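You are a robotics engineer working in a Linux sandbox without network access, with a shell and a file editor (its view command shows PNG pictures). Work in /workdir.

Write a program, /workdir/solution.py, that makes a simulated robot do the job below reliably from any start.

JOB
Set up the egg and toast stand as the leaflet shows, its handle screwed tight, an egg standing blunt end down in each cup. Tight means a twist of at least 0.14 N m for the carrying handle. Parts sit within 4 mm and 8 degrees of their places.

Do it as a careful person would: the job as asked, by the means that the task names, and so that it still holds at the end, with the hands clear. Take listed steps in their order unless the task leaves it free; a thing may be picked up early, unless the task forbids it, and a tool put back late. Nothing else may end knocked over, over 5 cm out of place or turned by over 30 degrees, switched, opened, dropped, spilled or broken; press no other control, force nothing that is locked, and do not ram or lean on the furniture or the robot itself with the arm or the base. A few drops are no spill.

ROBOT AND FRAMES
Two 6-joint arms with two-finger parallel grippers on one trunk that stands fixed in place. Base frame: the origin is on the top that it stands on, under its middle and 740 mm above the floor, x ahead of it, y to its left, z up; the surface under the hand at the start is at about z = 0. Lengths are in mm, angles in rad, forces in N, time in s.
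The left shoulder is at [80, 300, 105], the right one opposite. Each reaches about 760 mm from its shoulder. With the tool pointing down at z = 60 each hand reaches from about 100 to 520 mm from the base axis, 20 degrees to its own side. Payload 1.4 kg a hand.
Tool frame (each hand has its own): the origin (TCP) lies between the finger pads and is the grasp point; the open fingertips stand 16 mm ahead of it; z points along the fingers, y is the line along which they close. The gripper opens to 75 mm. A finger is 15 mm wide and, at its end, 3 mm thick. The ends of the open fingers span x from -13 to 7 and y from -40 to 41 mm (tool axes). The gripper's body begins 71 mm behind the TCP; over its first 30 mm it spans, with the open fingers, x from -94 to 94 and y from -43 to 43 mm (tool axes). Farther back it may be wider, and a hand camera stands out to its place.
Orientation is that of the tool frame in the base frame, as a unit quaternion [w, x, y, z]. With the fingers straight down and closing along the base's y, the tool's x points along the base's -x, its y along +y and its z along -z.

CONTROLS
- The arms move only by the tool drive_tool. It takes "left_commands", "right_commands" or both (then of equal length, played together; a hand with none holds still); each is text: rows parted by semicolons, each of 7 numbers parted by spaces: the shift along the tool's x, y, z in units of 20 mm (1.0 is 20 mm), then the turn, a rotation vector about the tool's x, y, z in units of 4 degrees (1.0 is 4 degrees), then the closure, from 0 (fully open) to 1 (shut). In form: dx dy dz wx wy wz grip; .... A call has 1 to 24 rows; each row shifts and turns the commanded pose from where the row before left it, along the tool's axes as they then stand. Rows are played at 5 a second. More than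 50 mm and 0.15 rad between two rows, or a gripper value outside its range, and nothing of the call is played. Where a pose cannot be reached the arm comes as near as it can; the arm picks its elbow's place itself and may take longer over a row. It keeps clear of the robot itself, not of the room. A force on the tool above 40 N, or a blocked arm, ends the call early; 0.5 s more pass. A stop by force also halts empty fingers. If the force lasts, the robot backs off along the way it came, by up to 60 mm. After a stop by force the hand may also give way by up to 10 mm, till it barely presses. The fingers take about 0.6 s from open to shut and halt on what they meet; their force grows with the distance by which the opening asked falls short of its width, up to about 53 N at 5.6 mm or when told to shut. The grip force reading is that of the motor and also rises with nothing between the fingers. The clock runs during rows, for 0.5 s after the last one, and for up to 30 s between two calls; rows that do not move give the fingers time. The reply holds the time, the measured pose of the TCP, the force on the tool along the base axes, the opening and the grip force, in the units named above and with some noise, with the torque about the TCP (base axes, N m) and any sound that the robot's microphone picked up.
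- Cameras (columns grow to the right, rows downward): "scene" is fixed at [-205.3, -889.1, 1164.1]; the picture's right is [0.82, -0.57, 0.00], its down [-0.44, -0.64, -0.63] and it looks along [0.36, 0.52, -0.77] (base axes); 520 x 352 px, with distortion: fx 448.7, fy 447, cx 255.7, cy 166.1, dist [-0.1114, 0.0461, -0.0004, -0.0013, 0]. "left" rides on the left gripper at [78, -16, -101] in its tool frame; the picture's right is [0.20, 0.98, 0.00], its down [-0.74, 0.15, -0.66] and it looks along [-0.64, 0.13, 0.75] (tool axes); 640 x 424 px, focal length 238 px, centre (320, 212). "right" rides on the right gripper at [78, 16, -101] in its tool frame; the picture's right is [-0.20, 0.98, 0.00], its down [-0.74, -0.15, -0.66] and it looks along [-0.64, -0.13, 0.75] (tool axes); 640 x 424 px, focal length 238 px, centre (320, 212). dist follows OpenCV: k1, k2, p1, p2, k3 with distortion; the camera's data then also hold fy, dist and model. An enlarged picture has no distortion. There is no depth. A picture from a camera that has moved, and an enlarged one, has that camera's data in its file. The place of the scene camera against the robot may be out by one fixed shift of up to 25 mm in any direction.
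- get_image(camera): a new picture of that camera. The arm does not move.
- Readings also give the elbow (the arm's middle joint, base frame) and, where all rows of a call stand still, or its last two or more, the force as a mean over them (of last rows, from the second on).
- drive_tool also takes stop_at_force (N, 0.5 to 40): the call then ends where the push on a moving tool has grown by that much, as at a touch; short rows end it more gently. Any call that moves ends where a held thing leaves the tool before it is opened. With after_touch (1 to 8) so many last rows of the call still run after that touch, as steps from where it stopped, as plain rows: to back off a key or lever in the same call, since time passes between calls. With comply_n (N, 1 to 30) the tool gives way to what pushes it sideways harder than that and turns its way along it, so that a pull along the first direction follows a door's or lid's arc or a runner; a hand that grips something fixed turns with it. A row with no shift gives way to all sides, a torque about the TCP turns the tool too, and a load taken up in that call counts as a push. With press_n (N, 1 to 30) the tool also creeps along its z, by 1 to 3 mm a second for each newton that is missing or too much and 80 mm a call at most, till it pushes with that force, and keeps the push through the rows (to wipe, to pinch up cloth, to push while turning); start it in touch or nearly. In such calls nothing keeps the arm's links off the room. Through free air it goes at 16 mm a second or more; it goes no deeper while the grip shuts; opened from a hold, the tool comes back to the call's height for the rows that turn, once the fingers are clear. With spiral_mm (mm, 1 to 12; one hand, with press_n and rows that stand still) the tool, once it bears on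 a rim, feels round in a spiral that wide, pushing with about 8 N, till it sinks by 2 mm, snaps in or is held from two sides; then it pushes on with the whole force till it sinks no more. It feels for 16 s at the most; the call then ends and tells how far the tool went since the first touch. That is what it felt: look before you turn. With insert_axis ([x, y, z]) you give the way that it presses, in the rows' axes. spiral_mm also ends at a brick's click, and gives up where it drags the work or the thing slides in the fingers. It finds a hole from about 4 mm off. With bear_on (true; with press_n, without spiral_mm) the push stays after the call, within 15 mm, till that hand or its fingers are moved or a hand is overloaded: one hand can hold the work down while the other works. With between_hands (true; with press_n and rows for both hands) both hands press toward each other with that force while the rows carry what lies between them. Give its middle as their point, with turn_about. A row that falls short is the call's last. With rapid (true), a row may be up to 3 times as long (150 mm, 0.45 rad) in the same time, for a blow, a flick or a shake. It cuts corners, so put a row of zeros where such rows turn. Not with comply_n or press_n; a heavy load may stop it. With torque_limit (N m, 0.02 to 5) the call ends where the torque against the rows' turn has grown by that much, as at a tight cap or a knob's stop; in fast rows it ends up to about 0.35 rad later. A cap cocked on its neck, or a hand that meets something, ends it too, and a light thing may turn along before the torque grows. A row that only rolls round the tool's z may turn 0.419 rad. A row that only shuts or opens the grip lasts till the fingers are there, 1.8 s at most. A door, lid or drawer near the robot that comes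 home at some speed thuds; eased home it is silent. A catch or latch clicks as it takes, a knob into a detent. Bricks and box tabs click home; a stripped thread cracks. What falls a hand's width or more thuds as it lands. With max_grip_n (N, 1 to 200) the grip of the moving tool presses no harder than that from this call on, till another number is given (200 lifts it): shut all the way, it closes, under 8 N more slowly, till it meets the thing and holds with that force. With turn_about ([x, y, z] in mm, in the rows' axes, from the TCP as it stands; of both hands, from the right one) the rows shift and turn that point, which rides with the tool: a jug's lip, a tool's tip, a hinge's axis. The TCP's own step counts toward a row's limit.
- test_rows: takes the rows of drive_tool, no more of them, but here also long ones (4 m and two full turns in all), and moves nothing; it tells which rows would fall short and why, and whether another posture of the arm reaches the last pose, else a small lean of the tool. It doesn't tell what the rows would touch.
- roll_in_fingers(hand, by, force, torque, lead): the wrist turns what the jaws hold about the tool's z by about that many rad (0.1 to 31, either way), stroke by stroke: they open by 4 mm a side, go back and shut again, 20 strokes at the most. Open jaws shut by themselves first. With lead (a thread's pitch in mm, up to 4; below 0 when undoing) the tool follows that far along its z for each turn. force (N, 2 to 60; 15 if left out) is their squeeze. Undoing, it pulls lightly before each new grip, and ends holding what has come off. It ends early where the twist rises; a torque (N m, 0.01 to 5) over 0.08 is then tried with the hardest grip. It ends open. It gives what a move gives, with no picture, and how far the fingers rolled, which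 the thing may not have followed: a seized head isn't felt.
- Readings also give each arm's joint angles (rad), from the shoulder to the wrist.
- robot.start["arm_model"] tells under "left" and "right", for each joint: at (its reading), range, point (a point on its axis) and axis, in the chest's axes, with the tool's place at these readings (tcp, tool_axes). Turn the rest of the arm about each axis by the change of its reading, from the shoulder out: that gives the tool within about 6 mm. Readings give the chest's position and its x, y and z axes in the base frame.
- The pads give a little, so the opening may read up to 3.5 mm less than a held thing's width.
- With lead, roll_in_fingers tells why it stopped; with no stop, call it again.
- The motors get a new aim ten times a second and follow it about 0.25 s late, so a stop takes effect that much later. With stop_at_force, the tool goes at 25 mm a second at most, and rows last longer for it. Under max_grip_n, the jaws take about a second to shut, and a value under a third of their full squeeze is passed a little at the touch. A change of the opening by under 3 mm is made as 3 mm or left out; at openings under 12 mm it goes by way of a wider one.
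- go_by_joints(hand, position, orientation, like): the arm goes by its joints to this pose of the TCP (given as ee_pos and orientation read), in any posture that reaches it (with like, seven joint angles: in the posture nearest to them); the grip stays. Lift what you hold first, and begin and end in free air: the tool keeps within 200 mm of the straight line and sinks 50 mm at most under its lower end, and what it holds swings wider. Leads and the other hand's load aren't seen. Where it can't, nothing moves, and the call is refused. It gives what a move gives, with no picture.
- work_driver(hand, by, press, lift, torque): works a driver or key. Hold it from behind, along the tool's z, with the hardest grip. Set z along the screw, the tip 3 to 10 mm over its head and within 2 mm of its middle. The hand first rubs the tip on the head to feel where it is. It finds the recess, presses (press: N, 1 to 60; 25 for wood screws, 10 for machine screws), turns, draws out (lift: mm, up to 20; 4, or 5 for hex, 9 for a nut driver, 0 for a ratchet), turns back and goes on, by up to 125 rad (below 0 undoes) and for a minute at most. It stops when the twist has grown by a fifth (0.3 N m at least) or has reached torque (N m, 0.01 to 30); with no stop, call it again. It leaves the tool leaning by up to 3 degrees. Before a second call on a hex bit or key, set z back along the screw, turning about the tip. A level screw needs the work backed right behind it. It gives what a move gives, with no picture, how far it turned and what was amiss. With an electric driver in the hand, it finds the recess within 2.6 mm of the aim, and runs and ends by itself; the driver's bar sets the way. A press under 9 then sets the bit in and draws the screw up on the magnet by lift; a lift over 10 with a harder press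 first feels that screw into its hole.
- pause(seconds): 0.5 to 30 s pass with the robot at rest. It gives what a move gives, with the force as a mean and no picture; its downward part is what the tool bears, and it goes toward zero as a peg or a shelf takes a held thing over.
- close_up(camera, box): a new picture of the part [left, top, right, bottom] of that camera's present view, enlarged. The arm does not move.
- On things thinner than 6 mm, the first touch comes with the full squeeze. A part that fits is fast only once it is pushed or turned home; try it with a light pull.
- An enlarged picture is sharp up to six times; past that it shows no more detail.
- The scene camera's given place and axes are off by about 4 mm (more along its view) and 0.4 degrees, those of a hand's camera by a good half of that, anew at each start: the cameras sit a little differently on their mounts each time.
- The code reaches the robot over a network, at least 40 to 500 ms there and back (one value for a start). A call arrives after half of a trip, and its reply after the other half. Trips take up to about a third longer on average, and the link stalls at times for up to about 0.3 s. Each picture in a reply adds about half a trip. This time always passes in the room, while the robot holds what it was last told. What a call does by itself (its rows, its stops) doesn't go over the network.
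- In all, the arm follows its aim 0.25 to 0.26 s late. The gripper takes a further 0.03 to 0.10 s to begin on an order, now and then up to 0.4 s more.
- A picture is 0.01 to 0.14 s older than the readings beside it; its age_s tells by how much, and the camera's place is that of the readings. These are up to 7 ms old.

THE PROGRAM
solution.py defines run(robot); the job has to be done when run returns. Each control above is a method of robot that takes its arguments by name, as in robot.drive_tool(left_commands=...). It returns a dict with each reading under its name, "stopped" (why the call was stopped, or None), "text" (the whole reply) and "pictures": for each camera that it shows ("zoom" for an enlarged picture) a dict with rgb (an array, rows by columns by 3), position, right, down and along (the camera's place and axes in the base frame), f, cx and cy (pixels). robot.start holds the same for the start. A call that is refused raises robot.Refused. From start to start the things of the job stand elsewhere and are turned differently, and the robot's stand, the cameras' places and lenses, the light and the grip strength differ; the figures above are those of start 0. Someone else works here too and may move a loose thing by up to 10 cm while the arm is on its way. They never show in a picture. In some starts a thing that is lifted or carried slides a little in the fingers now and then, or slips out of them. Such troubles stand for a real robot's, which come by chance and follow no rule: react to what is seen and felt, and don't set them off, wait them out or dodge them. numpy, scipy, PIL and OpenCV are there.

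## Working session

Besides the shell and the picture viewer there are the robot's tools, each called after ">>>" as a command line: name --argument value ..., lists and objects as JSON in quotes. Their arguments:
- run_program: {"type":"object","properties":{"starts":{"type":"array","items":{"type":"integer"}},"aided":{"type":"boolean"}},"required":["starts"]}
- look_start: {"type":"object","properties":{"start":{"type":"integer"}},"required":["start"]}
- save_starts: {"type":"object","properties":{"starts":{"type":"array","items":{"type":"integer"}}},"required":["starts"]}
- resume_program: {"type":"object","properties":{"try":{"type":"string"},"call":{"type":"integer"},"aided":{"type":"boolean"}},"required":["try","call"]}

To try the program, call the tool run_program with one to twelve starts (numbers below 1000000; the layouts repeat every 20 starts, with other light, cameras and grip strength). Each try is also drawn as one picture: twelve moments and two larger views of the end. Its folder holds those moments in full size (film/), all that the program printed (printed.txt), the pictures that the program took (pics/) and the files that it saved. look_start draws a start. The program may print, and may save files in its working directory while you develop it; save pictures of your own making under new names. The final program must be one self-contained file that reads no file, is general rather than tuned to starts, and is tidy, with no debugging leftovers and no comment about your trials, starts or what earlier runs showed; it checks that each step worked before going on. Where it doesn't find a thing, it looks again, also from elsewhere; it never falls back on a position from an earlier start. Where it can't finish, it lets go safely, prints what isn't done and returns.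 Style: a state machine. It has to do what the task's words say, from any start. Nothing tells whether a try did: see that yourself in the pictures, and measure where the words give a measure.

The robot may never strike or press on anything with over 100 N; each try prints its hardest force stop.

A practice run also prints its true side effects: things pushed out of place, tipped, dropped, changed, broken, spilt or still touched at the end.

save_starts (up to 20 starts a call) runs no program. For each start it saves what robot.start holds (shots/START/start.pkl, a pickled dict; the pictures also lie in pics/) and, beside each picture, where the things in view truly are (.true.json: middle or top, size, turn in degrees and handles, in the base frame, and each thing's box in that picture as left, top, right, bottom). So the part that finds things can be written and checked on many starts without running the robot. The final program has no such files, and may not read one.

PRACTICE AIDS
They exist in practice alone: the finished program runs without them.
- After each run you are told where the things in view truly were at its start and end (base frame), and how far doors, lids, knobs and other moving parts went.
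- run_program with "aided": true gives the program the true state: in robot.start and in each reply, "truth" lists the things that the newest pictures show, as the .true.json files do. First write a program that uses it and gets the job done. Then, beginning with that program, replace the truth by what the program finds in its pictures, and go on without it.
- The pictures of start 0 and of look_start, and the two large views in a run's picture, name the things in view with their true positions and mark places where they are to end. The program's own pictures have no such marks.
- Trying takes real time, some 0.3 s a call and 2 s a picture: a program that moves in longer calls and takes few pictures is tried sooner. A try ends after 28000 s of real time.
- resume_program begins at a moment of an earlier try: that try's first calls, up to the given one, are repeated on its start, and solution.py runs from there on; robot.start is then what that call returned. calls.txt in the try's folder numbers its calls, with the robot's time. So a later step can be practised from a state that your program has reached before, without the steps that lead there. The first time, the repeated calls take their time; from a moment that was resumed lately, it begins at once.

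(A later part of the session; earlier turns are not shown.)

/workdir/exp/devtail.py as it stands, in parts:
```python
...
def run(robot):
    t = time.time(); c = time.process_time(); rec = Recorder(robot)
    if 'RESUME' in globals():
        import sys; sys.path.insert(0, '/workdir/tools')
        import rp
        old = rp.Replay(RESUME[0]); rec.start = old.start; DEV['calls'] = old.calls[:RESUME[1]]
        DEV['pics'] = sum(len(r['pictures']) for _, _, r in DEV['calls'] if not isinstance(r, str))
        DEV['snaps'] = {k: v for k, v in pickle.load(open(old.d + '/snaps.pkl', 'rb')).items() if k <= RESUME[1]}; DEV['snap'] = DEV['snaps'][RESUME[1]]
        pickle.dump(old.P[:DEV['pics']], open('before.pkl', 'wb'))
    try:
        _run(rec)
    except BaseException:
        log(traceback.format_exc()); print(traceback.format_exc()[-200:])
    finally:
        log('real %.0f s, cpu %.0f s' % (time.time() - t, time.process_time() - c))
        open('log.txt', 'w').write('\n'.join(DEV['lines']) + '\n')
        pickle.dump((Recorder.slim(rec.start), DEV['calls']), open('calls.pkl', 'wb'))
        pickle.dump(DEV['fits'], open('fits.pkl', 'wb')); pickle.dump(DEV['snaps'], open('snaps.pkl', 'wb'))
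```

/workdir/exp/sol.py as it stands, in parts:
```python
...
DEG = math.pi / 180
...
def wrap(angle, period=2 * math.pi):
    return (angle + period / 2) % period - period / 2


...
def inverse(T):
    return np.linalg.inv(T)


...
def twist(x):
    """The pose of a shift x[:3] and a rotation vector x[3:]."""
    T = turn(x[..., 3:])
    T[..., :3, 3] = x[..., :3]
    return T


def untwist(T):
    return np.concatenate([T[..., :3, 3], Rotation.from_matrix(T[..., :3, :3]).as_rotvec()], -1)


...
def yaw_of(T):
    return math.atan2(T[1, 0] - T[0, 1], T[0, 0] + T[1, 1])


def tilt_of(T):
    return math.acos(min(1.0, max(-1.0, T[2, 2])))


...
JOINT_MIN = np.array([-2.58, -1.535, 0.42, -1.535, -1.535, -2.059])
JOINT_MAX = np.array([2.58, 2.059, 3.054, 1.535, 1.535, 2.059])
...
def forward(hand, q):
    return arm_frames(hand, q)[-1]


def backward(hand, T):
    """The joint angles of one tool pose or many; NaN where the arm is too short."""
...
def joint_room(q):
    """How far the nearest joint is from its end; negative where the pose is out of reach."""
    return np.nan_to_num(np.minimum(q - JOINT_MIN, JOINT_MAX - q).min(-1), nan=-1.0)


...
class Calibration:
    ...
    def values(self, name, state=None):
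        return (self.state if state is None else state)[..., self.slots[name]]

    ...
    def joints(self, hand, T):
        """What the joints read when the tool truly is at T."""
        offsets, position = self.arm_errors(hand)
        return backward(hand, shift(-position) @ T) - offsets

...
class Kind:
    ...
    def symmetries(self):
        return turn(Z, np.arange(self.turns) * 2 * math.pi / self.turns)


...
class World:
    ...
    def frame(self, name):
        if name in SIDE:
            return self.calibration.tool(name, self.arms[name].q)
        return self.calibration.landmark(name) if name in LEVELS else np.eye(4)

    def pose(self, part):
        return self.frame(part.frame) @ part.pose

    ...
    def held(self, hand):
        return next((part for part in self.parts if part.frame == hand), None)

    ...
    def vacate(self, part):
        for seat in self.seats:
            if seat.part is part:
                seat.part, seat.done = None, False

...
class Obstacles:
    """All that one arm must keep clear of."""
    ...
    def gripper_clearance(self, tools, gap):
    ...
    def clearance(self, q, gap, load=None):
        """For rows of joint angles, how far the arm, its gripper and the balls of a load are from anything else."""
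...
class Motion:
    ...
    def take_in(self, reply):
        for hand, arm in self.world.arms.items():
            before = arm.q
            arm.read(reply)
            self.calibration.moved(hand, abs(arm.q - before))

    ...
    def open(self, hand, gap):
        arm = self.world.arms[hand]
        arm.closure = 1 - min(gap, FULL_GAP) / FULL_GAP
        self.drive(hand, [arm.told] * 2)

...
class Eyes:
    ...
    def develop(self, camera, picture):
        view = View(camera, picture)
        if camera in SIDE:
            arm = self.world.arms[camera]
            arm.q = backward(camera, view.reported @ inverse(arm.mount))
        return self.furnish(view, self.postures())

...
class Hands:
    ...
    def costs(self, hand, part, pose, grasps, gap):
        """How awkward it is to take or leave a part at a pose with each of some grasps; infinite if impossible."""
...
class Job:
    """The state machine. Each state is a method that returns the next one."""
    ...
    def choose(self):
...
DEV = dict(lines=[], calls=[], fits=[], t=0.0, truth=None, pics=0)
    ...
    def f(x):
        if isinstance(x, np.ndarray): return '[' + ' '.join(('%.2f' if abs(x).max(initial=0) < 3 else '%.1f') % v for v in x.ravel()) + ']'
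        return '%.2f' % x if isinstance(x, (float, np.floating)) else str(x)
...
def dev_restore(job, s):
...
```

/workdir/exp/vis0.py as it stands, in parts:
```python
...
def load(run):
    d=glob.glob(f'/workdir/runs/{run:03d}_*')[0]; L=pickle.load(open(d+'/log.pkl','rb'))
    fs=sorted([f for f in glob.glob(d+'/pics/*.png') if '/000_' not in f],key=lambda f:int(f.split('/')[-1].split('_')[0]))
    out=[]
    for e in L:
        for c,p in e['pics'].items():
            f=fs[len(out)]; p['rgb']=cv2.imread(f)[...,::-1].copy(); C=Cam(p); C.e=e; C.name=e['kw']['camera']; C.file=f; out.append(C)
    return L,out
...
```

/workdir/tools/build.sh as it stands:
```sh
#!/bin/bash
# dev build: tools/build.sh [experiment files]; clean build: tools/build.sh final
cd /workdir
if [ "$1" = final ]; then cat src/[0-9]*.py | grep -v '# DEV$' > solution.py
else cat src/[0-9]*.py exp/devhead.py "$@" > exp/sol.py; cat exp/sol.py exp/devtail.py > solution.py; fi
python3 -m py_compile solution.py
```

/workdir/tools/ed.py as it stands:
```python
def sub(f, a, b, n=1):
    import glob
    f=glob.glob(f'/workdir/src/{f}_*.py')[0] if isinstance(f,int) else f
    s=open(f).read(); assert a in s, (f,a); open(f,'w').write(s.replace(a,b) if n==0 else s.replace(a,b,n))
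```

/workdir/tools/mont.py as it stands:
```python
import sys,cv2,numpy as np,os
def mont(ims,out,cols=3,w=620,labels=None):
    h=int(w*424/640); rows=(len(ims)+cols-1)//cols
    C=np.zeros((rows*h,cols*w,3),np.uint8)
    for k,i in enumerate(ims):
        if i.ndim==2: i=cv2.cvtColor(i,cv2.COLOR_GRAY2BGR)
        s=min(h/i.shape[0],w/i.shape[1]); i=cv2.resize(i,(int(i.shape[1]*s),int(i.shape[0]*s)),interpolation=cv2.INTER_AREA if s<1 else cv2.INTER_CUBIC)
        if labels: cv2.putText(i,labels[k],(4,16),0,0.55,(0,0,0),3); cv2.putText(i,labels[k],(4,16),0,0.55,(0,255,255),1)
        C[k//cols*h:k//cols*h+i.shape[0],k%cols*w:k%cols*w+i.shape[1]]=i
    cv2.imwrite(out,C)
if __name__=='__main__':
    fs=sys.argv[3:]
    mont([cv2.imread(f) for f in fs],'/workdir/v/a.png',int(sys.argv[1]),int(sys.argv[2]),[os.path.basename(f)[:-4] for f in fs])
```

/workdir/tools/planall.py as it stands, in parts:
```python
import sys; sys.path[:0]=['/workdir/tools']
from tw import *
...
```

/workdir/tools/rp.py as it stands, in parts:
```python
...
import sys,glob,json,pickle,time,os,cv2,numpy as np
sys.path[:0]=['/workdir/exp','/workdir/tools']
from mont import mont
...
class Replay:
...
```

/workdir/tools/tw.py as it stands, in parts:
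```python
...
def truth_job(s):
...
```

```bash
cd /workdir; for s in 5; do grep -E "PLAN|SEATED|SETBACK|stroke|real|!" runs/016_start$s/log.txt | cut -c1-170; done
```

```text
14 39s PLAN handle right 27.20 15 [-0.9 -0.9 102.8] to [0.00 0.00] False [2.12]
47 87s stroke 4.47 [0.12 0.07 0.06]
56 104s stroke 3.76 [0.12 0.07 0.06 0.10 0.04 0.08]
65 122s stroke 3.27 [0.12 0.07 0.06 0.10 0.04 0.08 0.08 0.05 0.10]
74 140s stroke 2.23 [0.10 0.04 0.08 0.08 0.05 0.10 0.07 0.09 0.10]
89 161s stroke 1.54 [0.05 0.11 0.09 0.09 0.07 0.08 0.08 0.05 0.04]
104 183s stroke 0.81 [0.05 0.09 0.07 0.01 0.08 0.08 0.05 0.07 0.07]
119 204s stroke 0.03 [0.10 0.09 0.04 0.10 0.07 0.07 0.07 0.28 0.30]
124 207s SEATED handle True [-0.07 -0.12 -0.60] 0.25 1.44
124 207s PLAN hoop right 64.20 36 [-0.0 -2.4 48.2] to [25.0 0.0] False [6.8 9.9 12.3 9.9]
153 248s SEATED hoop True [0.49 0.97 -0.44] 5.36 -0.37
153 248s PLAN hoop left 64.20 40 [0.0 2.6 48.1] to [-25.0 0.0] False [5.2 10.8 19.7]
175 284s SEATED hoop True [-0.37 -1.12 -0.40] 5.23 -0.09
175 284s PLAN hoop right 4.20 44 [-5.6 0.0 88.3] to [48.0 0.0] False [11.9 16.8]
199 319s SEATED hoop True [1.75 0.05 -1.10] 0.23 0.16
199 319s PLAN hoop left 64.20 36 [0.0 2.4 48.2] to [-48.0 0.0] False [8.4]
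225 354s SEATED hoop True [-0.07 0.39 -0.72] 0.66 1.30
225 354s PLAN salt pot right 27.40 40 [-3.3 -1.9 49.6] to [0.0 -54.0] False [3.2]
229 362s PLAN salt pot right 27.40 40 [-3.7 1.0 49.6] to [0.0 -54.0] False [3.9]
251 391s SEATED salt pot True [-0.24 0.60 -0.11] 0.33 -0.09
251 391s PLAN cup right 44.50 0 [0.0 0.0 41.0] to [93.0 40.0] False [3.1]
274 423s SEATED cup True [0.64 -0.33 -0.05] 1.54 -0.10
274 423s PLAN cup right 44.50 0 [0.0 0.0 41.0] to [-93.0 40.0] False [3.1]
314 479s SEATED cup True [1.11 0.44 -0.40] 1.91 -0.83
314 479s PLAN cup right 44.50 0 [0.0 0.0 41.0] to [93.0 -40.0] False [2.93]
348 518s SEATED cup True [-0.59 -0.32 0.71] 1.35 -0.44
348 518s PLAN cup right 44.50 0 [0.0 0.0 41.0] to [-93.0 -40.0] False [3.2]
366 542s SEATED cup True [-0.15 0.93 0.02] 1.56 0.49
366 542s PLAN egg right 40.50 8 [-1.1 0.3 31.9] to [93.0 40.0] False [7.1]
390 573s SEATED egg True [0.86 -0.80 -1.90] 0.77 -0.59
390 573s PLAN egg right 40.50 0 [0.0 0.0 32.0] to [-93.0 40.0] False [6.9]
419 609s SEATED egg True [0.96 -1.97 -1.81] 2.35 -0.49
419 609s PLAN egg right 40.50 0 [0.0 0.0 32.0] to [93.0 -40.0] False [7.4]
443 639s SEATED egg True [-1.31 -0.59 -0.23] 1.12 0.32
443 639s PLAN egg right 40.50 0 [0.0 0.0 32.0] to [-93.0 -40.0] False [7.2]
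467 671s SEATED egg True [0.16 -1.00 0.87] 1.71 -0.31
467 671s PLAN spoon right 4.00 15 [-1.3 0.0 91.8] to [38.0 59.0] False [2.71]
503 713s SEATED spoon True [-0.56 -1.48 1.79] 1.84 2.80
503 713s PLAN spoon right 4.00 15 [-1.3 0.0 91.8] to [-38.0 59.0] False [2.98]
539 755s SEATED spoon True [0.61 0.41 -2.07] 0.92 3.08
539 755s PLAN spoon right 4.00 20 [-1.7 0.0 91.7] to [38.0 -59.0] False [2.75]
567 788s SEATED spoon True [0.50 0.63 0.02] 0.97 1.51
567 788s PLAN spoon left 4.00 30 [2.5 -0.0 91.3] to [-38.0 -59.0] False [3.1]
590 824s SEATED spoon None [1.26 -0.53 -0.39] 0.29 -0.12
592 829s real 1463 s, cpu 72 s
```

View /workdir/runs/016_start5/film.png

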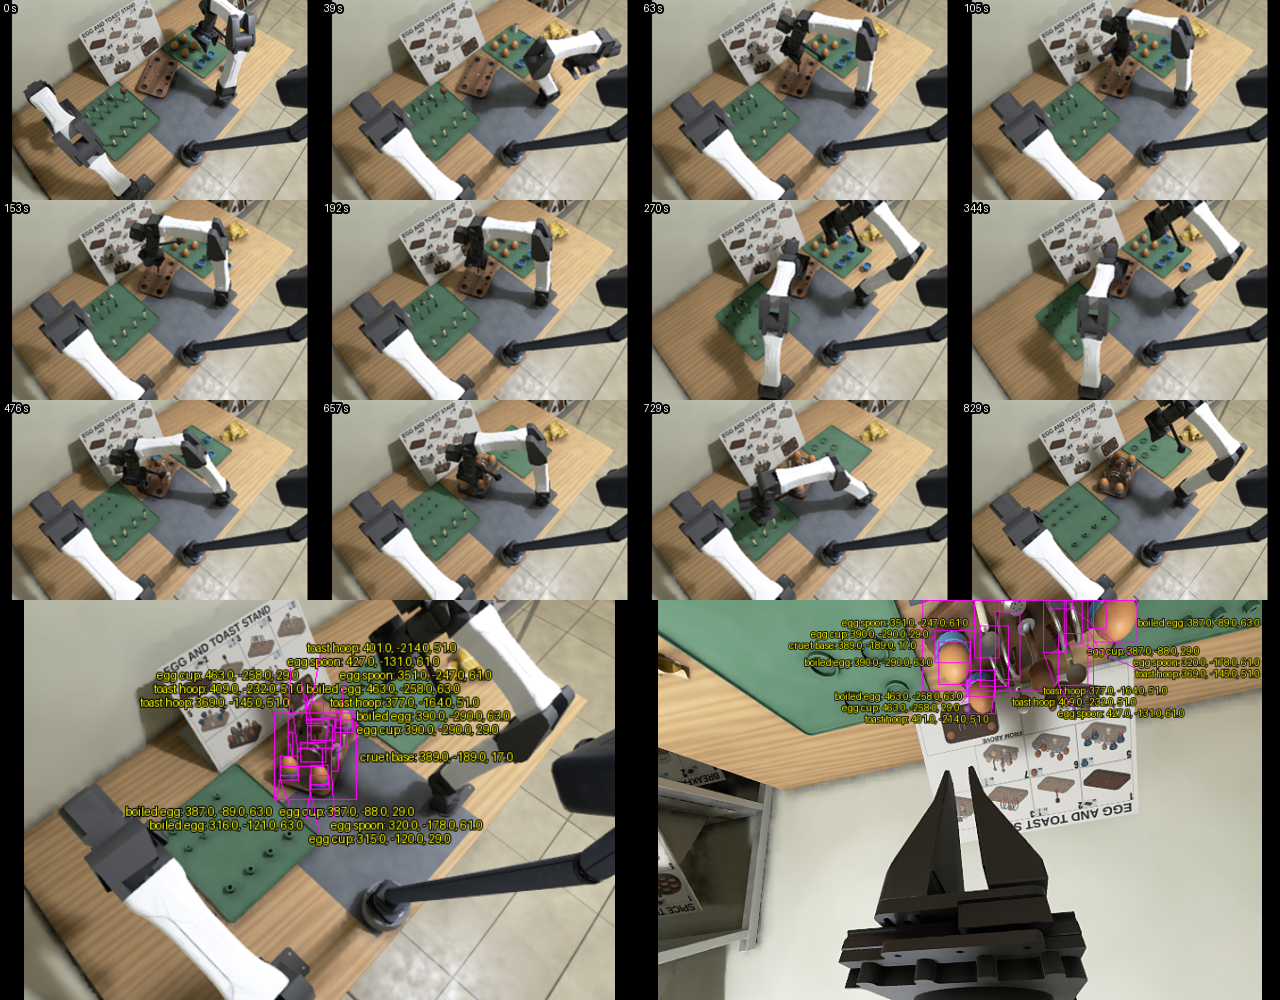

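```bash
cd /workdir && for s in 0 1; do grep -E "PLAN|SEATED|SETBACK|real|!" runs/016_start$s/log.txt | cut -c1-330;  grep stroke runs/016_start$s/log.txt | tail -1; done; tail -32 runs/016_start0/log.txt | head -18 | cut -c1-200
```

```text
8 18s PLAN handle right 27.20 20 [-1.2 -1.2 102.7] to [0.00 0.00] False [2.06]
120 188s SEATED handle True [-0.02 -0.20 -0.46] 0.31 -1.00
120 188s PLAN hoop right 64.20 32 [-0.0 -2.1 48.4] to [48.0 0.0] True [16.7 10.3 10.7 9.2]
143 224s SEATED hoop True [-0.44 -0.29 -0.68] 4.71 -0.17
143 224s PLAN hoop right 4.20 8 [28.8 0.0 71.9] to [-25.0 0.0] False [5.6]
151 239s   ! drive_tool ['right hand out of reach, approached as far as the arm can: row 7 (row 7: joint 4 at its end (1 is at the shoulder); short by 12.0 mm and 0.035 rad)']
152 240s SETBACK the right arm was stopped: None
173 263s SEATED hoop True [-0.70 -1.41 -1.18] 4.85 -0.49
173 263s PLAN hoop right 64.20 40 [-0.0 -2.6 48.1] to [25.0 0.0] False [4.5 24.0 8.1]
200 304s SEATED hoop True [0.20 0.37 -0.69] 2.19 -0.10
200 304s PLAN hoop left 4.20 32 [-12.9 0.0 88.0] to [48.0 0.0] True [12.4 11.8]
210 318s SETBACK the hoop cannot be seated as it is held
213 319s SETBACK the hoop cannot be seated as it is held
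216 321s SETBACK the hoop cannot be seated as it is held
219 323s SETBACK the hoop cannot be seated as it is held
222 326s real 518 s, cpu 32 s
115 185s stroke -0.08 [0.06 0.05 0.07 0.12 0.09 0.03 0.11 0.55 0.61]
13 38s PLAN handle right 27.20 10 [-0.8 -0.4 102.9] to [0.00 0.00] False [1.07]
130 246s SEATED handle True [0.00 -0.15 -0.04] 0.15 -0.45
130 246s PLAN hoop right 4.20 12 [-1.7 0.0 90.3] to [48.0 0.0] True [19.0 7.3 22.4 7.1]
131 253s   ! drive_tool ['right hand out of reach, approached as far as the arm can: row 14 (row 14: joint 4 at its end (1 is at the shoulder); short by 12.0 mm and 0.052 rad)']
132 254s SETBACK the right arm was stopped: None
137 260s PLAN hoop right 4.20 12 [-1.7 0.0 90.3] to [48.0 0.0] True [19.0 7.3 22.4 7.1]
148 284s   ! drive_tool ['right hand out of reach, approached as far as the arm can: row 18 (row 18: joint 4 at its end (1 is at the shoulder); short by 8.0 mm and 0.035 rad)']
149 285s SETBACK the right arm was stopped: None
168 313s SEATED hoop True [-0.52 0.21 -2.24] 1.64 -0.34
168 313s PLAN hoop right 4.20 8 [28.8 0.0 71.9] to [-25.0 0.0] False [4.1]
176 328s   ! drive_tool ['right hand out of reach, approached as far as the arm can: row 3 (row 3: joint 4 at its end (1 is at the shoulder); short by 6.0 mm and 0.017 rad)']
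177 329s SETBACK the right arm was stopped: None
180 331s real 490 s, cpu 33 s
125 241s stroke -0.05 [0.09 0.07 0.05 0.06 0.04 0.09 0.13 0.33 0.46]
199 304s sight base right [-0.08 0.10 0.44] [-0.53 0.92 -1.75] 1.00 174 #87
200 304s sight base scene [0.18 0.29 0.32] [-0.06 -0.11 0.14] 0.91 284 #88
200 304s refit hoop base [0.09 -0.44 -0.42] [-38.9 -1.9 1.9] [0.96 0.79] [114, 48] sd [0.10 0.16 0.08] #89
200 304s SEATED hoop True [0.20 0.37 -0.69] 2.19 -0.10
200 304s == choose
200 304s PLAN hoop left 4.20 32 [-12.9 0.0 88.0] to [48.0 0.0] True [12.4 11.8]
200 304s == fetch
203 310s sight rack left [0.2 0.9 -8.2] [19.7 66.7 20.7] 0.97 76 #90
203 310s refit hoop rack [-0.32 2.08 -0.29] [2.2 -22.6 10.8] [0.79] [118] sd [2.23 0.28 0.62] #91
205 312s refit hoop rack [0.73 0.65 -0.31] [-1.5 8.2 -4.3] [0.81] [118] sd [1.59 0.24 0.51] #92
209 316s gripped hoop 4.00 [-0.32 1.36 -0.42]
210 318s == place
210 318s SETBACK the hoop cannot be seated as it is held
210 318s == recover
212 319s sight base scene [-0.00 -0.00 -0.02] [0.02 0.03 0.04] 0.95 268 #93
212 319s sight tray scene [0.42 0.45 -0.13] [-0.05 0.09 -0.11] 1.00 174 #94
213 319s == place
213 319s SETBACK the hoop cannot be seated as it is held
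```

```bash
cd /workdir && s=3; grep -E "PLAN|SEATED|SETBACK|real|!|tap|home|gripped" runs/016_start$s/log.txt | cut -c1-200 | head -40;  grep stroke runs/016_start$s/log.txt | tail -1; tail -1 runs/016_start$s/log.txt
```

```text
10 31s PLAN handle right 27.20 10 [-0.6 -0.6 102.9] to [0.00 0.00] False [1.37]
17 43s gripped handle 26.90 [0.34 0.53 -0.37]
27 57s tap [0.1 -0.1 3.9] [-7.1 1.1 2.0] [3.1 -0.9 1.2]
28 58s home [0.9 -0.0 3.8] [-1.24 -1.69 -1.77] [4.2 0.9 4.2]
132 234s SEATED handle True [0.09 0.11 -0.63] 0.18 1.76
132 234s PLAN hoop right 4.20 16 [-2.2 0.0 90.2] to [-48.0 0.0] True [17.9 7.6 9.5 8.0]
138 248s gripped hoop 3.90 [-0.81 0.27 -0.56]
141 255s SETBACK the base is not where it was
193 327s tap [-0.9 -0.6 12.0] [-0.76 0.30 0.69] [1.30 1.00 2.90]
194 329s home [-2.3 7.2 10.1] [26.2 7.4 3.0] [0.8 1.3 15.3]
195 330s home [-1.9 8.1 10.0] [33.2 4.9 1.2] [0.6 1.8 14.5]
196 332s home [-1.9 11.5 10.0] [48.7 3.9 3.5] [-1.5 1.4 15.2]
197 334s home [-1.8 13.8 9.8] [57.0 2.6 4.7] [1.2 2.3 15.2]
201 338s SEATED hoop False [3.0 -14.9 10.3] 3.49 0.56
201 338s PLAN hoop right 4.20 8 [-28.8 0.0 71.9] to [25.0 0.0] False [4.6]
204 347s PLAN hoop right 4.20 20 [-11.4 0.0 88.7] to [-48.0 0.0] True [18.1 8.0 9.6 8.5]
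212 362s gripped hoop 3.90 [0.09 0.14 1.59]
265 438s SETBACK the hoop does not go in
317 510s SETBACK the hoop does not go in
369 581s SETBACK the hoop does not go in
372 583s real 989 s, cpu 48 s
127 230s stroke -1.04 [0.06 0.09 0.05 0.08 0.06 0.22 0.58 0.35 0.58]
372 583s real 989 s, cpu 48 s
```

```bash
cd /workdir && s=3; awk '$1>=130 && $1<=162' runs/016_start$s/log.txt | cut -c1-190
```

```text
130 234s == check
131 234s sight base right [0.07 -0.01 -0.11] [0.98 -0.64 -1.16] 0.94 277 #49
132 234s sight base scene [-0.10 0.20 0.53] [-0.98 0.54 -0.43] 0.93 248 #50
132 234s refit handle base [0.22 -0.25 0.40] [1.26 0.81 -1.03] [0.85 0.85] [107, 55] sd [0.06 0.06 0.15] #51
132 234s SEATED handle True [0.09 0.11 -0.63] 0.18 1.76
132 234s == choose
132 234s PLAN hoop right 4.20 16 [-2.2 0.0 90.2] to [-48.0 0.0] True [17.9 7.6 9.5 8.0]
132 234s == fetch
134 242s sight base right [-0.49 0.31 -0.31] [0.38 0.93 0.64] 0.63 30 #52
134 242s sight rack right [1.4 1.5 3.1] [9.1 -3.5 -4.0] 0.94 63 #53
134 242s refit hoop rack [0.39 1.13 0.06] [-0.5 2.8 -9.3] [0.73] [118] sd [2.04 0.31 0.65] #54
136 244s sight base right [0.28 -0.62 0.78] [0.09 -0.17 -0.09] 0.65 23 #55
136 244s sight rack right [2.00 0.10 1.56] [6.1 -1.8 -4.9] 0.97 64 #56
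136 244s refit hoop rack [0.68 0.47 -0.09] [7.0 -13.2 7.0] [0.74] [109] sd [1.47 0.32 0.59] #57
138 248s gripped hoop 3.90 [-0.81 0.27 -0.56]
139 249s == place
139 249s tight route right -1.41
141 255s sight base right [0.13 -1.02 -0.57] [-1.8 0.2 -3.5] 0.60 262 #58
141 255s SETBACK the base is not where it was
141 255s == recover
143 257s sight base scene [-0.02 0.02 0.03] [0.07 0.09 0.00] 0.92 288 #59
143 257s sight rack scene [-0.23 -0.19 -0.22] [-0.47 0.59 -1.71] 0.99 190 #60
143 257s sight tray scene [0.17 0.32 -0.37] [1.08 0.25 1.25] 0.99 82 #61
144 257s sight base right [0.05 0.29 -1.19] [0.72 2.91 -0.85] 0.62 253 #62
144 257s sight tray right [-0.35 -2.27 1.17] [-2.68 0.33 -0.89] 0.98 89 #63
144 257s == place
146 260s sight base right [0.29 -0.59 0.09] [-0.81 -0.02 -1.69] 0.61 257 #64
146 260s refit hoop right [2.55 -0.26 -2.12] [3.1 0.2 1.6] [0.86] [90] sd [0.66 0.13 0.89] #65
147 262s   lined [-0.8 0.2 18.1] [-1.4 1.3 6.4]
148 264s   lined [-0.8 0.2 19.4] [0.3 1.4 -6.6]
149 266s   lined [-0.4 -0.3 17.7] [0.78 -0.20 -0.86]
150 266s sight base right [0.21 -0.53 0.13] [-1.35 -0.11 -2.04] 0.67 232 #66
150 266s refit hoop right [-1.53 0.45 -0.87] [5.6 11.7 0.7] [0.86] [92] sd [0.37 0.09 0.78] #67
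150 266s hover [-2.7 -0.5 16.6] [3.6 14.5 0.8]
151 268s   lined [-1.1 -0.3 16.7] [-2.9 5.7 2.7]
152 270s   lined [-0.4 1.2 20.0] [6.1 0.0 3.9]
153 271s   lined [-0.1 -0.7 17.1] [-6.0 0.7 -2.6]
154 273s   lined [-0.3 -0.0 18.9] [2.7 0.2 7.5]
155 273s sight base right [0.04 0.16 0.09] [-0.38 -0.14 -0.58] 0.67 237 #68
155 273s refit hoop right [-1.66 0.48 -0.15] [5.3 11.3 0.0] [0.80] [94] sd [0.33 0.08 0.56] #69
155 273s hover [-2.3 0.1 18.7] [6.2 13.3 7.3]
156 275s   lined [-1.5 -0.3 16.8] [-6.5 1.0 0.6]
157 277s   lined [-0.6 -0.4 19.0] [-0.96 0.26 2.67]
158 279s   lined [0.1 0.0 18.6] [-3.2 0.4 -1.8]
159 279s sight base right [-0.33 -1.45 -0.06] [-2.1 0.4 -4.6] 0.67 227 #70
159 279s refit hoop right [-0.81 0.13 0.02] [1.7 6.3 -1.0] [0.80] [95] sd [0.32 0.08 0.53] #71
159 279s hover [-2.1 0.2 18.4] [-1.5 9.8 1.7]
160 281s   lined [-1.2 -0.1 18.5] [1.03 0.17 2.72]
161 282s   lined [-0.1 0.1 17.9] [-5.8 2.3 2.5]
162 282s sight base right [0.17 -0.51 -0.05] [-1.03 -0.06 -1.98] 0.65 226 #72
162 282s refit hoop right [-0.84 0.22 0.09] [2.3 3.1 -1.6] [0.73] [95] sd [0.32 0.08 0.53] #73
162 282s hover [-1.8 0.1 17.8] [-4.8 8.3 1.7]
```

```bash
cd /workdir && python3 tools/fits.py 16:3 2 800 58f 65f 66f 73f
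```

```text
(no output)
```

View /workdir/v/a.png

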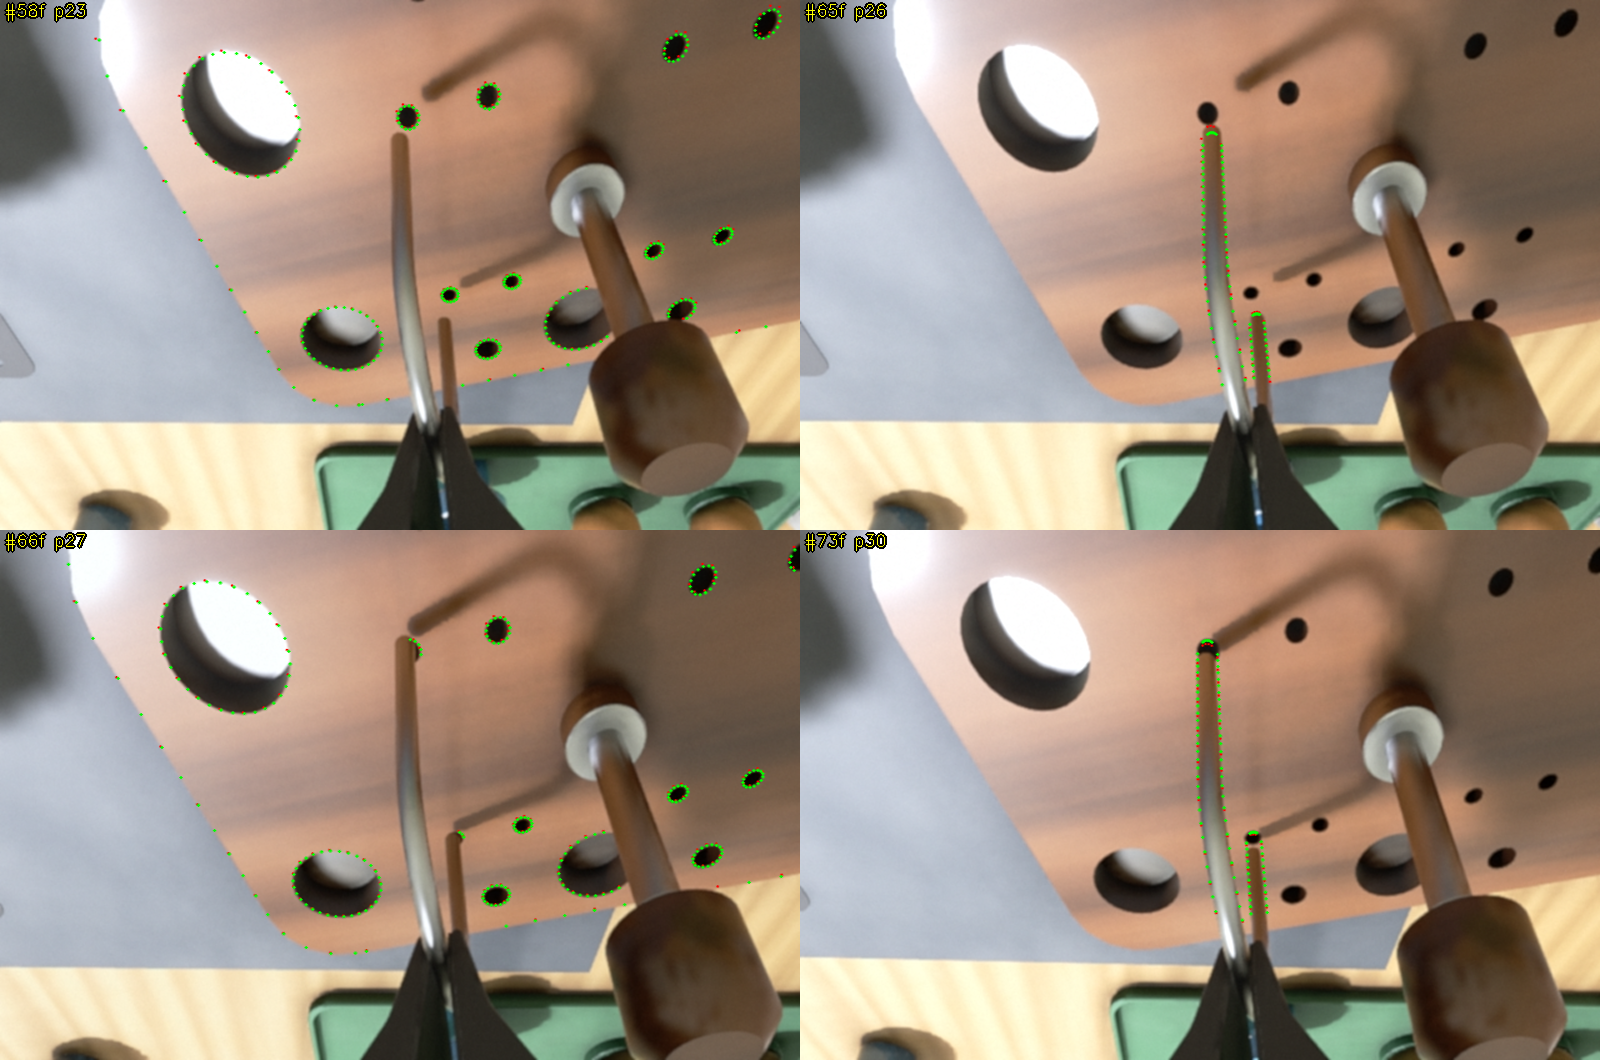

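```bash
cd /workdir && cat tools/planall.py && cat > /tmp/a.py <<'EOF'
import sys; sys.path[:0]=['/workdir/tools','/workdir/exp']
from rp import *
from sol import *
import sol
for spec,upto in (('16:1',177),):
    r=Replay(spec,upto)
    print([j['range'] for j in r.start['arm_model']['right']['joints']] if 'joints' in r.start['arm_model']['right'] else r.start['arm_model']['right'].keys())
    snaps=pickle.load(open(r.d+'/snaps.pkl','rb'))
    for c0,c1 in ((130,131),(147,148),(175,176)):
        c0=max(k for k in snaps if k<c1)
        T=forward('right',snaps[c0]['arms']['right']['told'])
        for n,k,rep in r.calls[c0:c1]:
            if n!='drive_tool' or 'right_commands' not in k: continue
            out=[]
            for row in k['right_commands'].split(';'):
                T=T@twist(np.array(row.split()[:6],float)*np.repeat([20,4*DEG],3)); out.append(backward('right',T))
        print(c1,np.round(np.array(out)[:,3],3).tolist(), [round(v,3) for v in out[-1].tolist()], rep['right_joint angles'])
EOF
python3 /tmp/a.py
```

```text
import sys; sys.path[:0]=['/workdir/tools']
from tw import *
def plan_all(job):
    w=job.world; out=[]; B=w.frame('base')
    for name in KINDS:
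        seats=sorted([x for x in w.seats if x.kind.name==name],key=lambda x:abs(x.pose[0,3]) if name=='hoop' else -length((B@x.pose)[:3,3]-ARM_FOOT['right'])); o=[]
        for seat in seats:
            free=[p for p in w.parts if p.kind is seat.kind and p.frame!='base']
            if not free: free=[Part(seat.kind,'table',standing(200,-500,4))]; w.parts+=free
            pl=min([x for h in (SIDE if name in('hoop','spoon') else ['right']) for x in job.hands.plans(h,free,B@seat.pose)],key=lambda x:x.cost,default=None); p=pl.part if pl else free[0]
            o.append('XX' if not pl else '%s%s%d:%.0f'%(pl.hand[0].upper(),'w' if pl.width>60 else '',round(180-tilt_of(pl.grasp)/DEG),pl.cost))
            if pl and name=='hoop':
                g=p.kind.symmetries()@pl.grasp; c=job.hands.costs(pl.hand,p,B@seat.pose,g,pl.width+8); job.hands.costs(pl.hand,p,B@seat.pose,g[c.argmin()][None],pl.width+8); o[-1]+='(%.2f %.0f %.0f)'%tuple(x[0] for x in DEV['cost'])
            p.frame,p.pose,seat.part='base',seat.pose,p
        out.append(' '.join(o) if name in('hoop','spoon','salt pot') else max(o,key=lambda x:99 if x=='XX' else float(x.split(':')[1])))
    return ' | '.join(out[1:])
if __name__=='__main__':
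  for s in map(int,sys.argv[1:]) if sys.argv[1:] else range(20):
    job=truth_job(s); t=time.time(); print(s,plan_all(job),'%.0fs'%(time.time()-t),flush=True)
dict_keys(['at', 'range', 'point', 'axis', 'slides', 'tcp', 'tool_axes'])
131 [1.526, 1.538, 1.544, 1.544, 1.544, 1.544, 1.544, 1.544, 1.544, 1.544, 1.544, 1.544, 1.544, 1.544, 1.544, 1.517, 1.402, 1.36] [0.641, 0.615, 1.059, 1.36, 0.106, 0.575] [0.513, 0.511, 0.0, 0.997, 1.543, 1.663, 0.74]
148 [1.446, 1.457, 1.473, 1.49, 1.506, 1.523, 1.539, 1.543, 1.543, 1.543, 1.543, 1.543, 1.543, 1.543, 1.543, 1.543, 1.543, 1.543, 1.543, 1.543, 1.514, 1.48, 1.458, 1.45] [0.126, -0.369, 2.104, 1.45, -0.234, -1.41] [0.253, -0.41, 0.0, 1.644, 1.518, 1.422, -0.951]
176 [1.439, 1.485, 1.545, 1.545, 1.545, 1.545, 1.545, 1.545, 1.545, 1.545, 1.545, 1.545, 1.545, 1.545, 1.545, 1.545, 1.545, 1.545, 1.545] [0.034, -0.161, 1.467, 1.545, -0.047, 0.388] [0.595, -0.412, 0.0, 2.047, 1.511, 1.684, -0.894]
```

```bash
cd /workdir && python3 - <<'EOF'
import sys; sys.path[:0]=['/workdir/tools']
from ed import sub
sub(5,'np.clip(commands, JOINT_MIN - 0.03, JOINT_MAX + 0.03)','np.clip(commands, JOINT_MIN + 0.002, JOINT_MAX - 0.002)')
EOF
tools/build.sh
cat > tools/planhoops.py <<'EOF'
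import sys; sys.path[:0]=['/workdir/tools']
from tw import *
def info(job,pl,p,pose,gap):
    g=p.kind.symmetries()@pl.grasp; c=job.hands.costs(pl.hand,p,pose,g,gap); job.hands.costs(pl.hand,p,pose,g[c.argmin()][None],gap)
    return '%.0f,%.0f,%.0f'%tuple(x[0]*k for x,k in zip(DEV['cost'],(100,1,1)))
def plan_hoops(job):
    w=job.world; B=w.frame('base'); o=[]
    p=[p for p in w.parts if p.kind.name=='handle'][0]; p.frame,p.pose='base',np.eye(4); w.seats[0].part=p; w.seats[0].done=True
    for s in w.seats[5:]: s.tries=99
    while True:
        st=job.choose()
        if st==job.choose: o.append('XX'); continue
        if st!=job.fetch: break
        pl,seat=job.plan,job.seat; p=pl.part
        o.append('%s%s%d%s:%.0f(%s>%s)'%(pl.hand[0].upper(),'w' if pl.width>60 else '',round(180-tilt_of(pl.grasp)/DEG),'*'*job.staging,pl.cost,info(job,pl,p,w.pose(p),min(75,pl.width+16)),info(job,pl,p,B@seat.pose,pl.width+8)))
        w.vacate(p); p.frame,p.pose,seat.part,seat.done='base',seat.pose,p,not job.staging
    return ' '.join(o)
if __name__=='__main__':
  for s in map(int,sys.argv[1:]) if sys.argv[1:] else range(20):
    job=truth_job(s); t=time.time(); B=job.world.frame('base'); print(s,B[:2,3].round().astype(int),round(wrap(yaw_of(B),math.pi)/DEG),plan_hoops(job),flush=True)
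EOF
python3 tools/planhoops.py
```

```text
0 [ 367 -199] -5 Rw32*:4(44,24,530>71,15,282) R8:5(22,14,295>34,8,338) Rw40:5(43,30,564>64,13,302) L52:9(74,7,380>20,7,611) L32:6(88,20,378>27,9,541)
1 [ 264 -287] -4 R8*:3(20,26,417>21,12,157) R8:4(22,14,166>28,8,236) R12*:3(18,26,447>20,12,157) R8:4(22,14,166>25,8,188) R16:4(14,26,473>28,9,251) R28:5(23,40,512>13,8,157)
2 [ 298 -197] 16 R8:6(3,23,465>27,8,290) Rw40:4(87,30,518>42,13,237) L32:5(86,26,301>36,9,549) Rw44:5(77,31,556>32,9,215)
3 [ 311 -292] 16 R16*:3(22,26,470>30,12,204) R8:4(26,14,217>26,8,284) Rw40:4(67,30,500>42,13,230) R28:5(21,26,520>30,9,296) R40:7(18,10,558>22,7,204)
4 [ 338 -147] 5 Rw32*:4(51,24,523>69,15,277) R8:5(22,14,290>34,8,332) Rw40:5(51,30,556>62,13,296) L32:6(90,26,380>32,9,539) L20:5(58,40,394>26,9,496)
5 [ 389 -189] -66 R32*:4(22,25,533>89,14,342) R48:6(55,16,314>57,8,318) Lw40:5(35,30,396>69,13,564) R44:7(26,9,565>81,7,350) Lw44:6(46,31,409>99,9,542)
6 [ 341 -132] 52 L20*:4(61,26,383>27,13,499) R8:5(30,14,365>33,8,343) Rw44:5(44,31,573>57,15,306) L20:5(59,26,390>27,8,499) L24:5(68,40,386>27,9,515)
7 [ 350 -270] -6 Rw32*:3(53,24,495>57,15,248) R8:5(27,14,255>32,8,313) Rw40:4(70,30,526>50,13,269) R40:8(16,10,555>25,7,338) Rw44:5(26,31,593>39,9,247)
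8 [ 356 -228] -9 Rw32*:4(30,24,537>65,15,264) R8:5(23,14,276>35,8,320) Rw40:5(30,30,569>58,13,284) Rw48*:6(30,30,602>42,9,263) R0:5(28,5,261>22,9,349) L36:7(100,9,373>20,9,559)
9 [ 279 -283] 88 R0:5(14,22,390>31,6,252) R8:5(9,23,459>19,8,248) R4:3(16,26,402>34,9,230) R12:3(19,40,436>45,9,218)
10 [ 303 -200] 17 Rw32*:3(38,24,530>49,15,218) R8:5(27,14,222>28,8,293) Rw40:4(38,30,561>42,13,240) L32:6(89,26,377>30,9,553) L28:5(76,37,392>28,9,538)
11 [ 303 -223] -3 R12*:3(18,26,442>33,12,210) R8:4(25,14,226>24,8,290) Rw40:4(90,30,478>45,13,234) R28:5(16,26,508>35,9,297) Rw40:5(66,31,552>42,8,214)
12 [ 361 -252] -3 Rw32*:3(57,24,484>61,15,261) R8:5(26,14,268>31,8,326) Rw40:4(73,30,514>54,13,282) R36:7(22,15,538>24,8,350) Rw44:5(42,31,582>42,9,260)
13 [ 332 -233] -14 R20*:3(19,26,485>42,13,237) R8:5(23,14,257>36,8,292) Rw40:4(78,30,521>54,13,261) R44:8(23,9,553>49,7,321) Rw44:6(36,31,593>46,9,241)
14 [ 297 -233] 75 Lw40:5(53,30,335>37,13,564) Rw40:4(91,30,447>47,13,238) R20:4(17,26,480>53,8,272) R32:5(23,26,511>67,9,214)
15 [ 312 -170] 25 Rw32*:3(30,24,537>54,15,238) R8:5(29,14,240>29,8,310) Rw44:4(48,31,569>40,15,260) L24:5(71,26,374>29,9,519) L24:5(67,40,395>25,9,521)
16 [ 303 -161] 0 R24*:4(25,26,492>46,13,238) R8:5(23,14,258>33,8,291) Rw40:4(77,30,529>56,13,261) L28:6(81,26,348>23,9,528) L20:5(59,40,378>24,8,498)
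17 [ 391 -194] -85 Lw40:6(23,30,391>45,13,573) Rw40:5(85,30,513>29,13,346) Lw44:6(34,31,398>77,9,553) Rw40:6(66,31,550>23,8,343)
18 [ 313 -188] -12 R24*:4(15,26,498>50,13,237) R8:5(21,14,261>18,8,315) Rw40:4(76,30,537>59,13,260) L44:8(88,9,376>17,7,577) L24:5(70,40,379>22,9,511)
19 [ 339 -179] -71 Lw40:5(42,30,348>94,13,530) Rw40:5(80,30,502>17,13,307) R32:5(19,20,524>83,9,291) Rw40:7(40,31,572>8,8,308)
```

```bash
cd /workdir && cat >> tools/rp.py <<'EOF'
def snap_job(spec,call):
    import sol
    r=Replay(spec); job=sol.Job(r); S=pickle.load(open(r.d+'/snaps.pkl','rb')); call=max(k for k in S if k<=call)
    st=sol.dev_restore(job,S[call]); r.i=call; r.k=sum(len(x['pictures']) for _,_,x in r.calls[:call] if not isinstance(x,str))
    return job,st
def view_at(job,call):
    """steps the arms to a picture call and develops it"""
    r=job.robot
    while r.i<call:
        n,k,rep=r.calls[r.i]
        try: rep=getattr(r,n)()
        except r.Refused: continue
        if not rep['pictures']: job.motion.take_in(rep)
    return job.eyes.develop(k['camera'],list(rep['pictures'].values())[0])
EOF
cat > /tmp/a.py <<'EOF'
import sys; sys.path[:0]=['/workdir/tools','/workdir/exp']
from rp import *
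from sol import *
np.set_printoptions(precision=3)
job,st=snap_job('16:0',210); w=job.world; p=w.held('left')
print(untwist(p.pose@job.plan.grasp), w.calibration.values('left'))
for t in p.kind.symmetries():
    T=w.frame('base')@job.seat.pose@t@inverse(p.pose); q=w.calibration.joints('left',T); print(q)
    if joint_room(q)>0:
        ob=Obstacles(w,'left',ignoring=[p],other_arm=False); print(ob.clearance(q[None],4.2), ob.gripper_clearance(T[None],4.2))
print([(s.pose[0,3],bool(s.part),s.done) for s in w.seats[1:5]], [(x.frame,x.pose[:3,3]) for x in w.parts if x.kind.name=='hoop'])
EOF
python3 /tmp/a.py
```

```text
[-0.323  0.    -0.423 -0.     0.001 -0.   ] [-0.003 -0.006 -0.006 -0.055  0.013  0.014 -1.025  1.317  1.163  0.    -0.    -0.     0.    -0.     0.    -0.062  0.08   0.071  0.874  0.745 -0.823 -0.001  0.     0.   ]
[-0.994  1.075  0.367  1.306  0.317  0.563]
[-1.12     nan    nan    nan -0.285 -2.695]
[(np.float64(-48.0), False, False), (np.float64(-25.0), True, True), (np.float64(25.0), True, True), (np.float64(48.0), False, False)] [('base', array([-23.59 ,  -0.7  , -17.176])), ('base', array([ 24.632,   0.203, -16.691])), ('rack', array([77.5, 47.5,  4. ])), ('left', array([35.41 ,  0.   , 81.024]))]
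```

```bash
cd /workdir && python3 - <<'EOF'
import pickle,glob,numpy as np
st,calls=pickle.load(open('runs/016_start0/calls.pkl','rb'))
print(st['arm_model']['left']['range'])
m={}
for f in glob.glob('runs/*/calls.pkl'):
    try: st,calls=pickle.load(open(f,'rb'))
    except Exception: continue
    for n,k,r in calls:
        if isinstance(r,dict) and 'left_joint angles' in r:
            for h in ('left','right'): m.setdefault(h,[]).append(r[h+'_joint angles'])
for h in m: print(h,np.min(m[h],0),np.max(m[h],0))
EOF
grep -E "refit hoop (left|right)|hover|tap|PLAN hoop|home" runs/016_start5/log.txt | awk '$1>124 && $1<226' | cut -c1-150
```

```text
[[-2.58309, 3.01942], [-1.53589, 2.05949], [0.0, 0.0], [0.03491, 3.05433], [-1.53589, 1.53589], [0.03491, 3.10669], [-2.05949, 2.05949]]
left [-0.012 -0.36   0.     0.56   0.415  0.88  -1.522] [1.105 0.862 0.    2.227 1.419 1.723 0.223]
right [-2.154 -0.819  0.     0.454  0.293  1.018 -2.028] [1.159 1.009 0.    2.484 1.543 2.21  1.82 ]
135 228s refit hoop right [0.59 1.99 0.81] [13.9 -8.4 15.5] [0.75 0.87] [110, 89] sd [0.06 0.11 0.05] #57
139 232s refit hoop right [0.01 0.07 0.17] [6.2 -0.8 -0.2] [0.70 0.94] [110, 72] sd [0.05 0.10 0.05] #60
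139 232s hover [0.2 -1.0 18.4] [1.5 -4.5 1.1]
146 240s refit hoop right [-0.03 -0.08 -0.18] [-0.81 0.92 -0.13] [0.84 0.95] [109, 73] sd [0.05 0.08 0.05] #63
146 240s hover [-0.0 -0.1 19.3] [-1.67 0.24 1.53]
147 242s tap [-0.3 -1.3 10.1] [0.56 0.45 -2.51] [0.60 0.60 0.90]
148 243s home [-0.20 0.04 -1.20] [-0.07 2.16 -0.36] [-1.30 -0.20 0.70]
153 248s PLAN hoop left 64.20 40 [0.0 2.6 48.1] to [-25.0 0.0] False [5.2 10.8 19.7]
163 270s refit hoop left [0.63 0.38 1.55] [-9.6 -12.7 5.9] [0.73] [108] sd [0.07 0.26 0.11] #75
168 277s refit hoop left [0.05 1.44 0.06] [18.5 -1.0 3.2] [0.85] [88] sd [0.08 0.28 0.07] #77
168 277s hover [-0.4 0.5 10.1] [25.1 -4.6 2.4]
169 279s tap [0.5 0.3 4.4] [12.8 -7.6 5.2] [2.1 -4.0 0.1]
170 280s home [1.01 -0.59 0.11] [6.4 -6.2 5.5] [2.00 -2.20 2.40]
175 284s PLAN hoop right 4.20 44 [-5.6 0.0 88.3] to [48.0 0.0] False [11.9 16.8]
189 307s refit hoop right [-1.31 1.44 0.04] [32.6 -36.6 7.3] [0.74 0.41] [114, 88] sd [0.14 0.06 0.16] #85
193 312s refit hoop right [0.53 0.01 -0.38] [1.7 -7.8 4.3] [0.76] [115] sd [0.37 0.07 0.35] #87
193 312s hover [-0.0 -0.2 19.0] [3.7 -9.3 4.5]
194 314s tap [-0.4 0.5 9.3] [0.13 2.44 1.61] [0.10 -0.90 1.20]
195 316s home [1.27 -0.86 -0.52] [-2.04 -1.91 -0.66] [1.0 0.5 3.2]
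199 319s PLAN hoop left 64.20 36 [0.0 2.4 48.2] to [-48.0 0.0] False [8.4]
209 335s refit hoop left [0.89 0.66 1.44] [8.2 -9.8 3.7] [0.80] [85] sd [0.10 0.56 0.07] #97
214 342s refit hoop left [0.24 0.10 0.03] [4.3 -4.0 -0.7] [0.71] [77] sd [0.08 0.45 0.05] #99
214 342s hover [-2.2 0.0 18.5] [6.6 -3.2 -4.0]
217 345s refit hoop left [-0.10 1.04 0.03] [16.1 2.3 -7.2] [0.83] [89] sd [0.07 0.39 0.05] #101
217 345s hover [-0.5 0.9 15.7] [18.5 3.4 -10.8]
219 347s refit hoop left [-0.06 0.19 0.05] [4.8 2.0 -0.9] [0.82] [82] sd [0.09 0.36 0.05] #103
219 347s hover [0.3 0.6 14.3] [17.9 2.6 2.6]
220 349s tap [-0.5 0.2 7.6] [4.4 1.2 -1.1] [3.3 -4.9 1.0]
221 350s home [0.52 0.59 -0.32] [3.6 2.3 2.3] [-0.1 -0.5 5.6]
```

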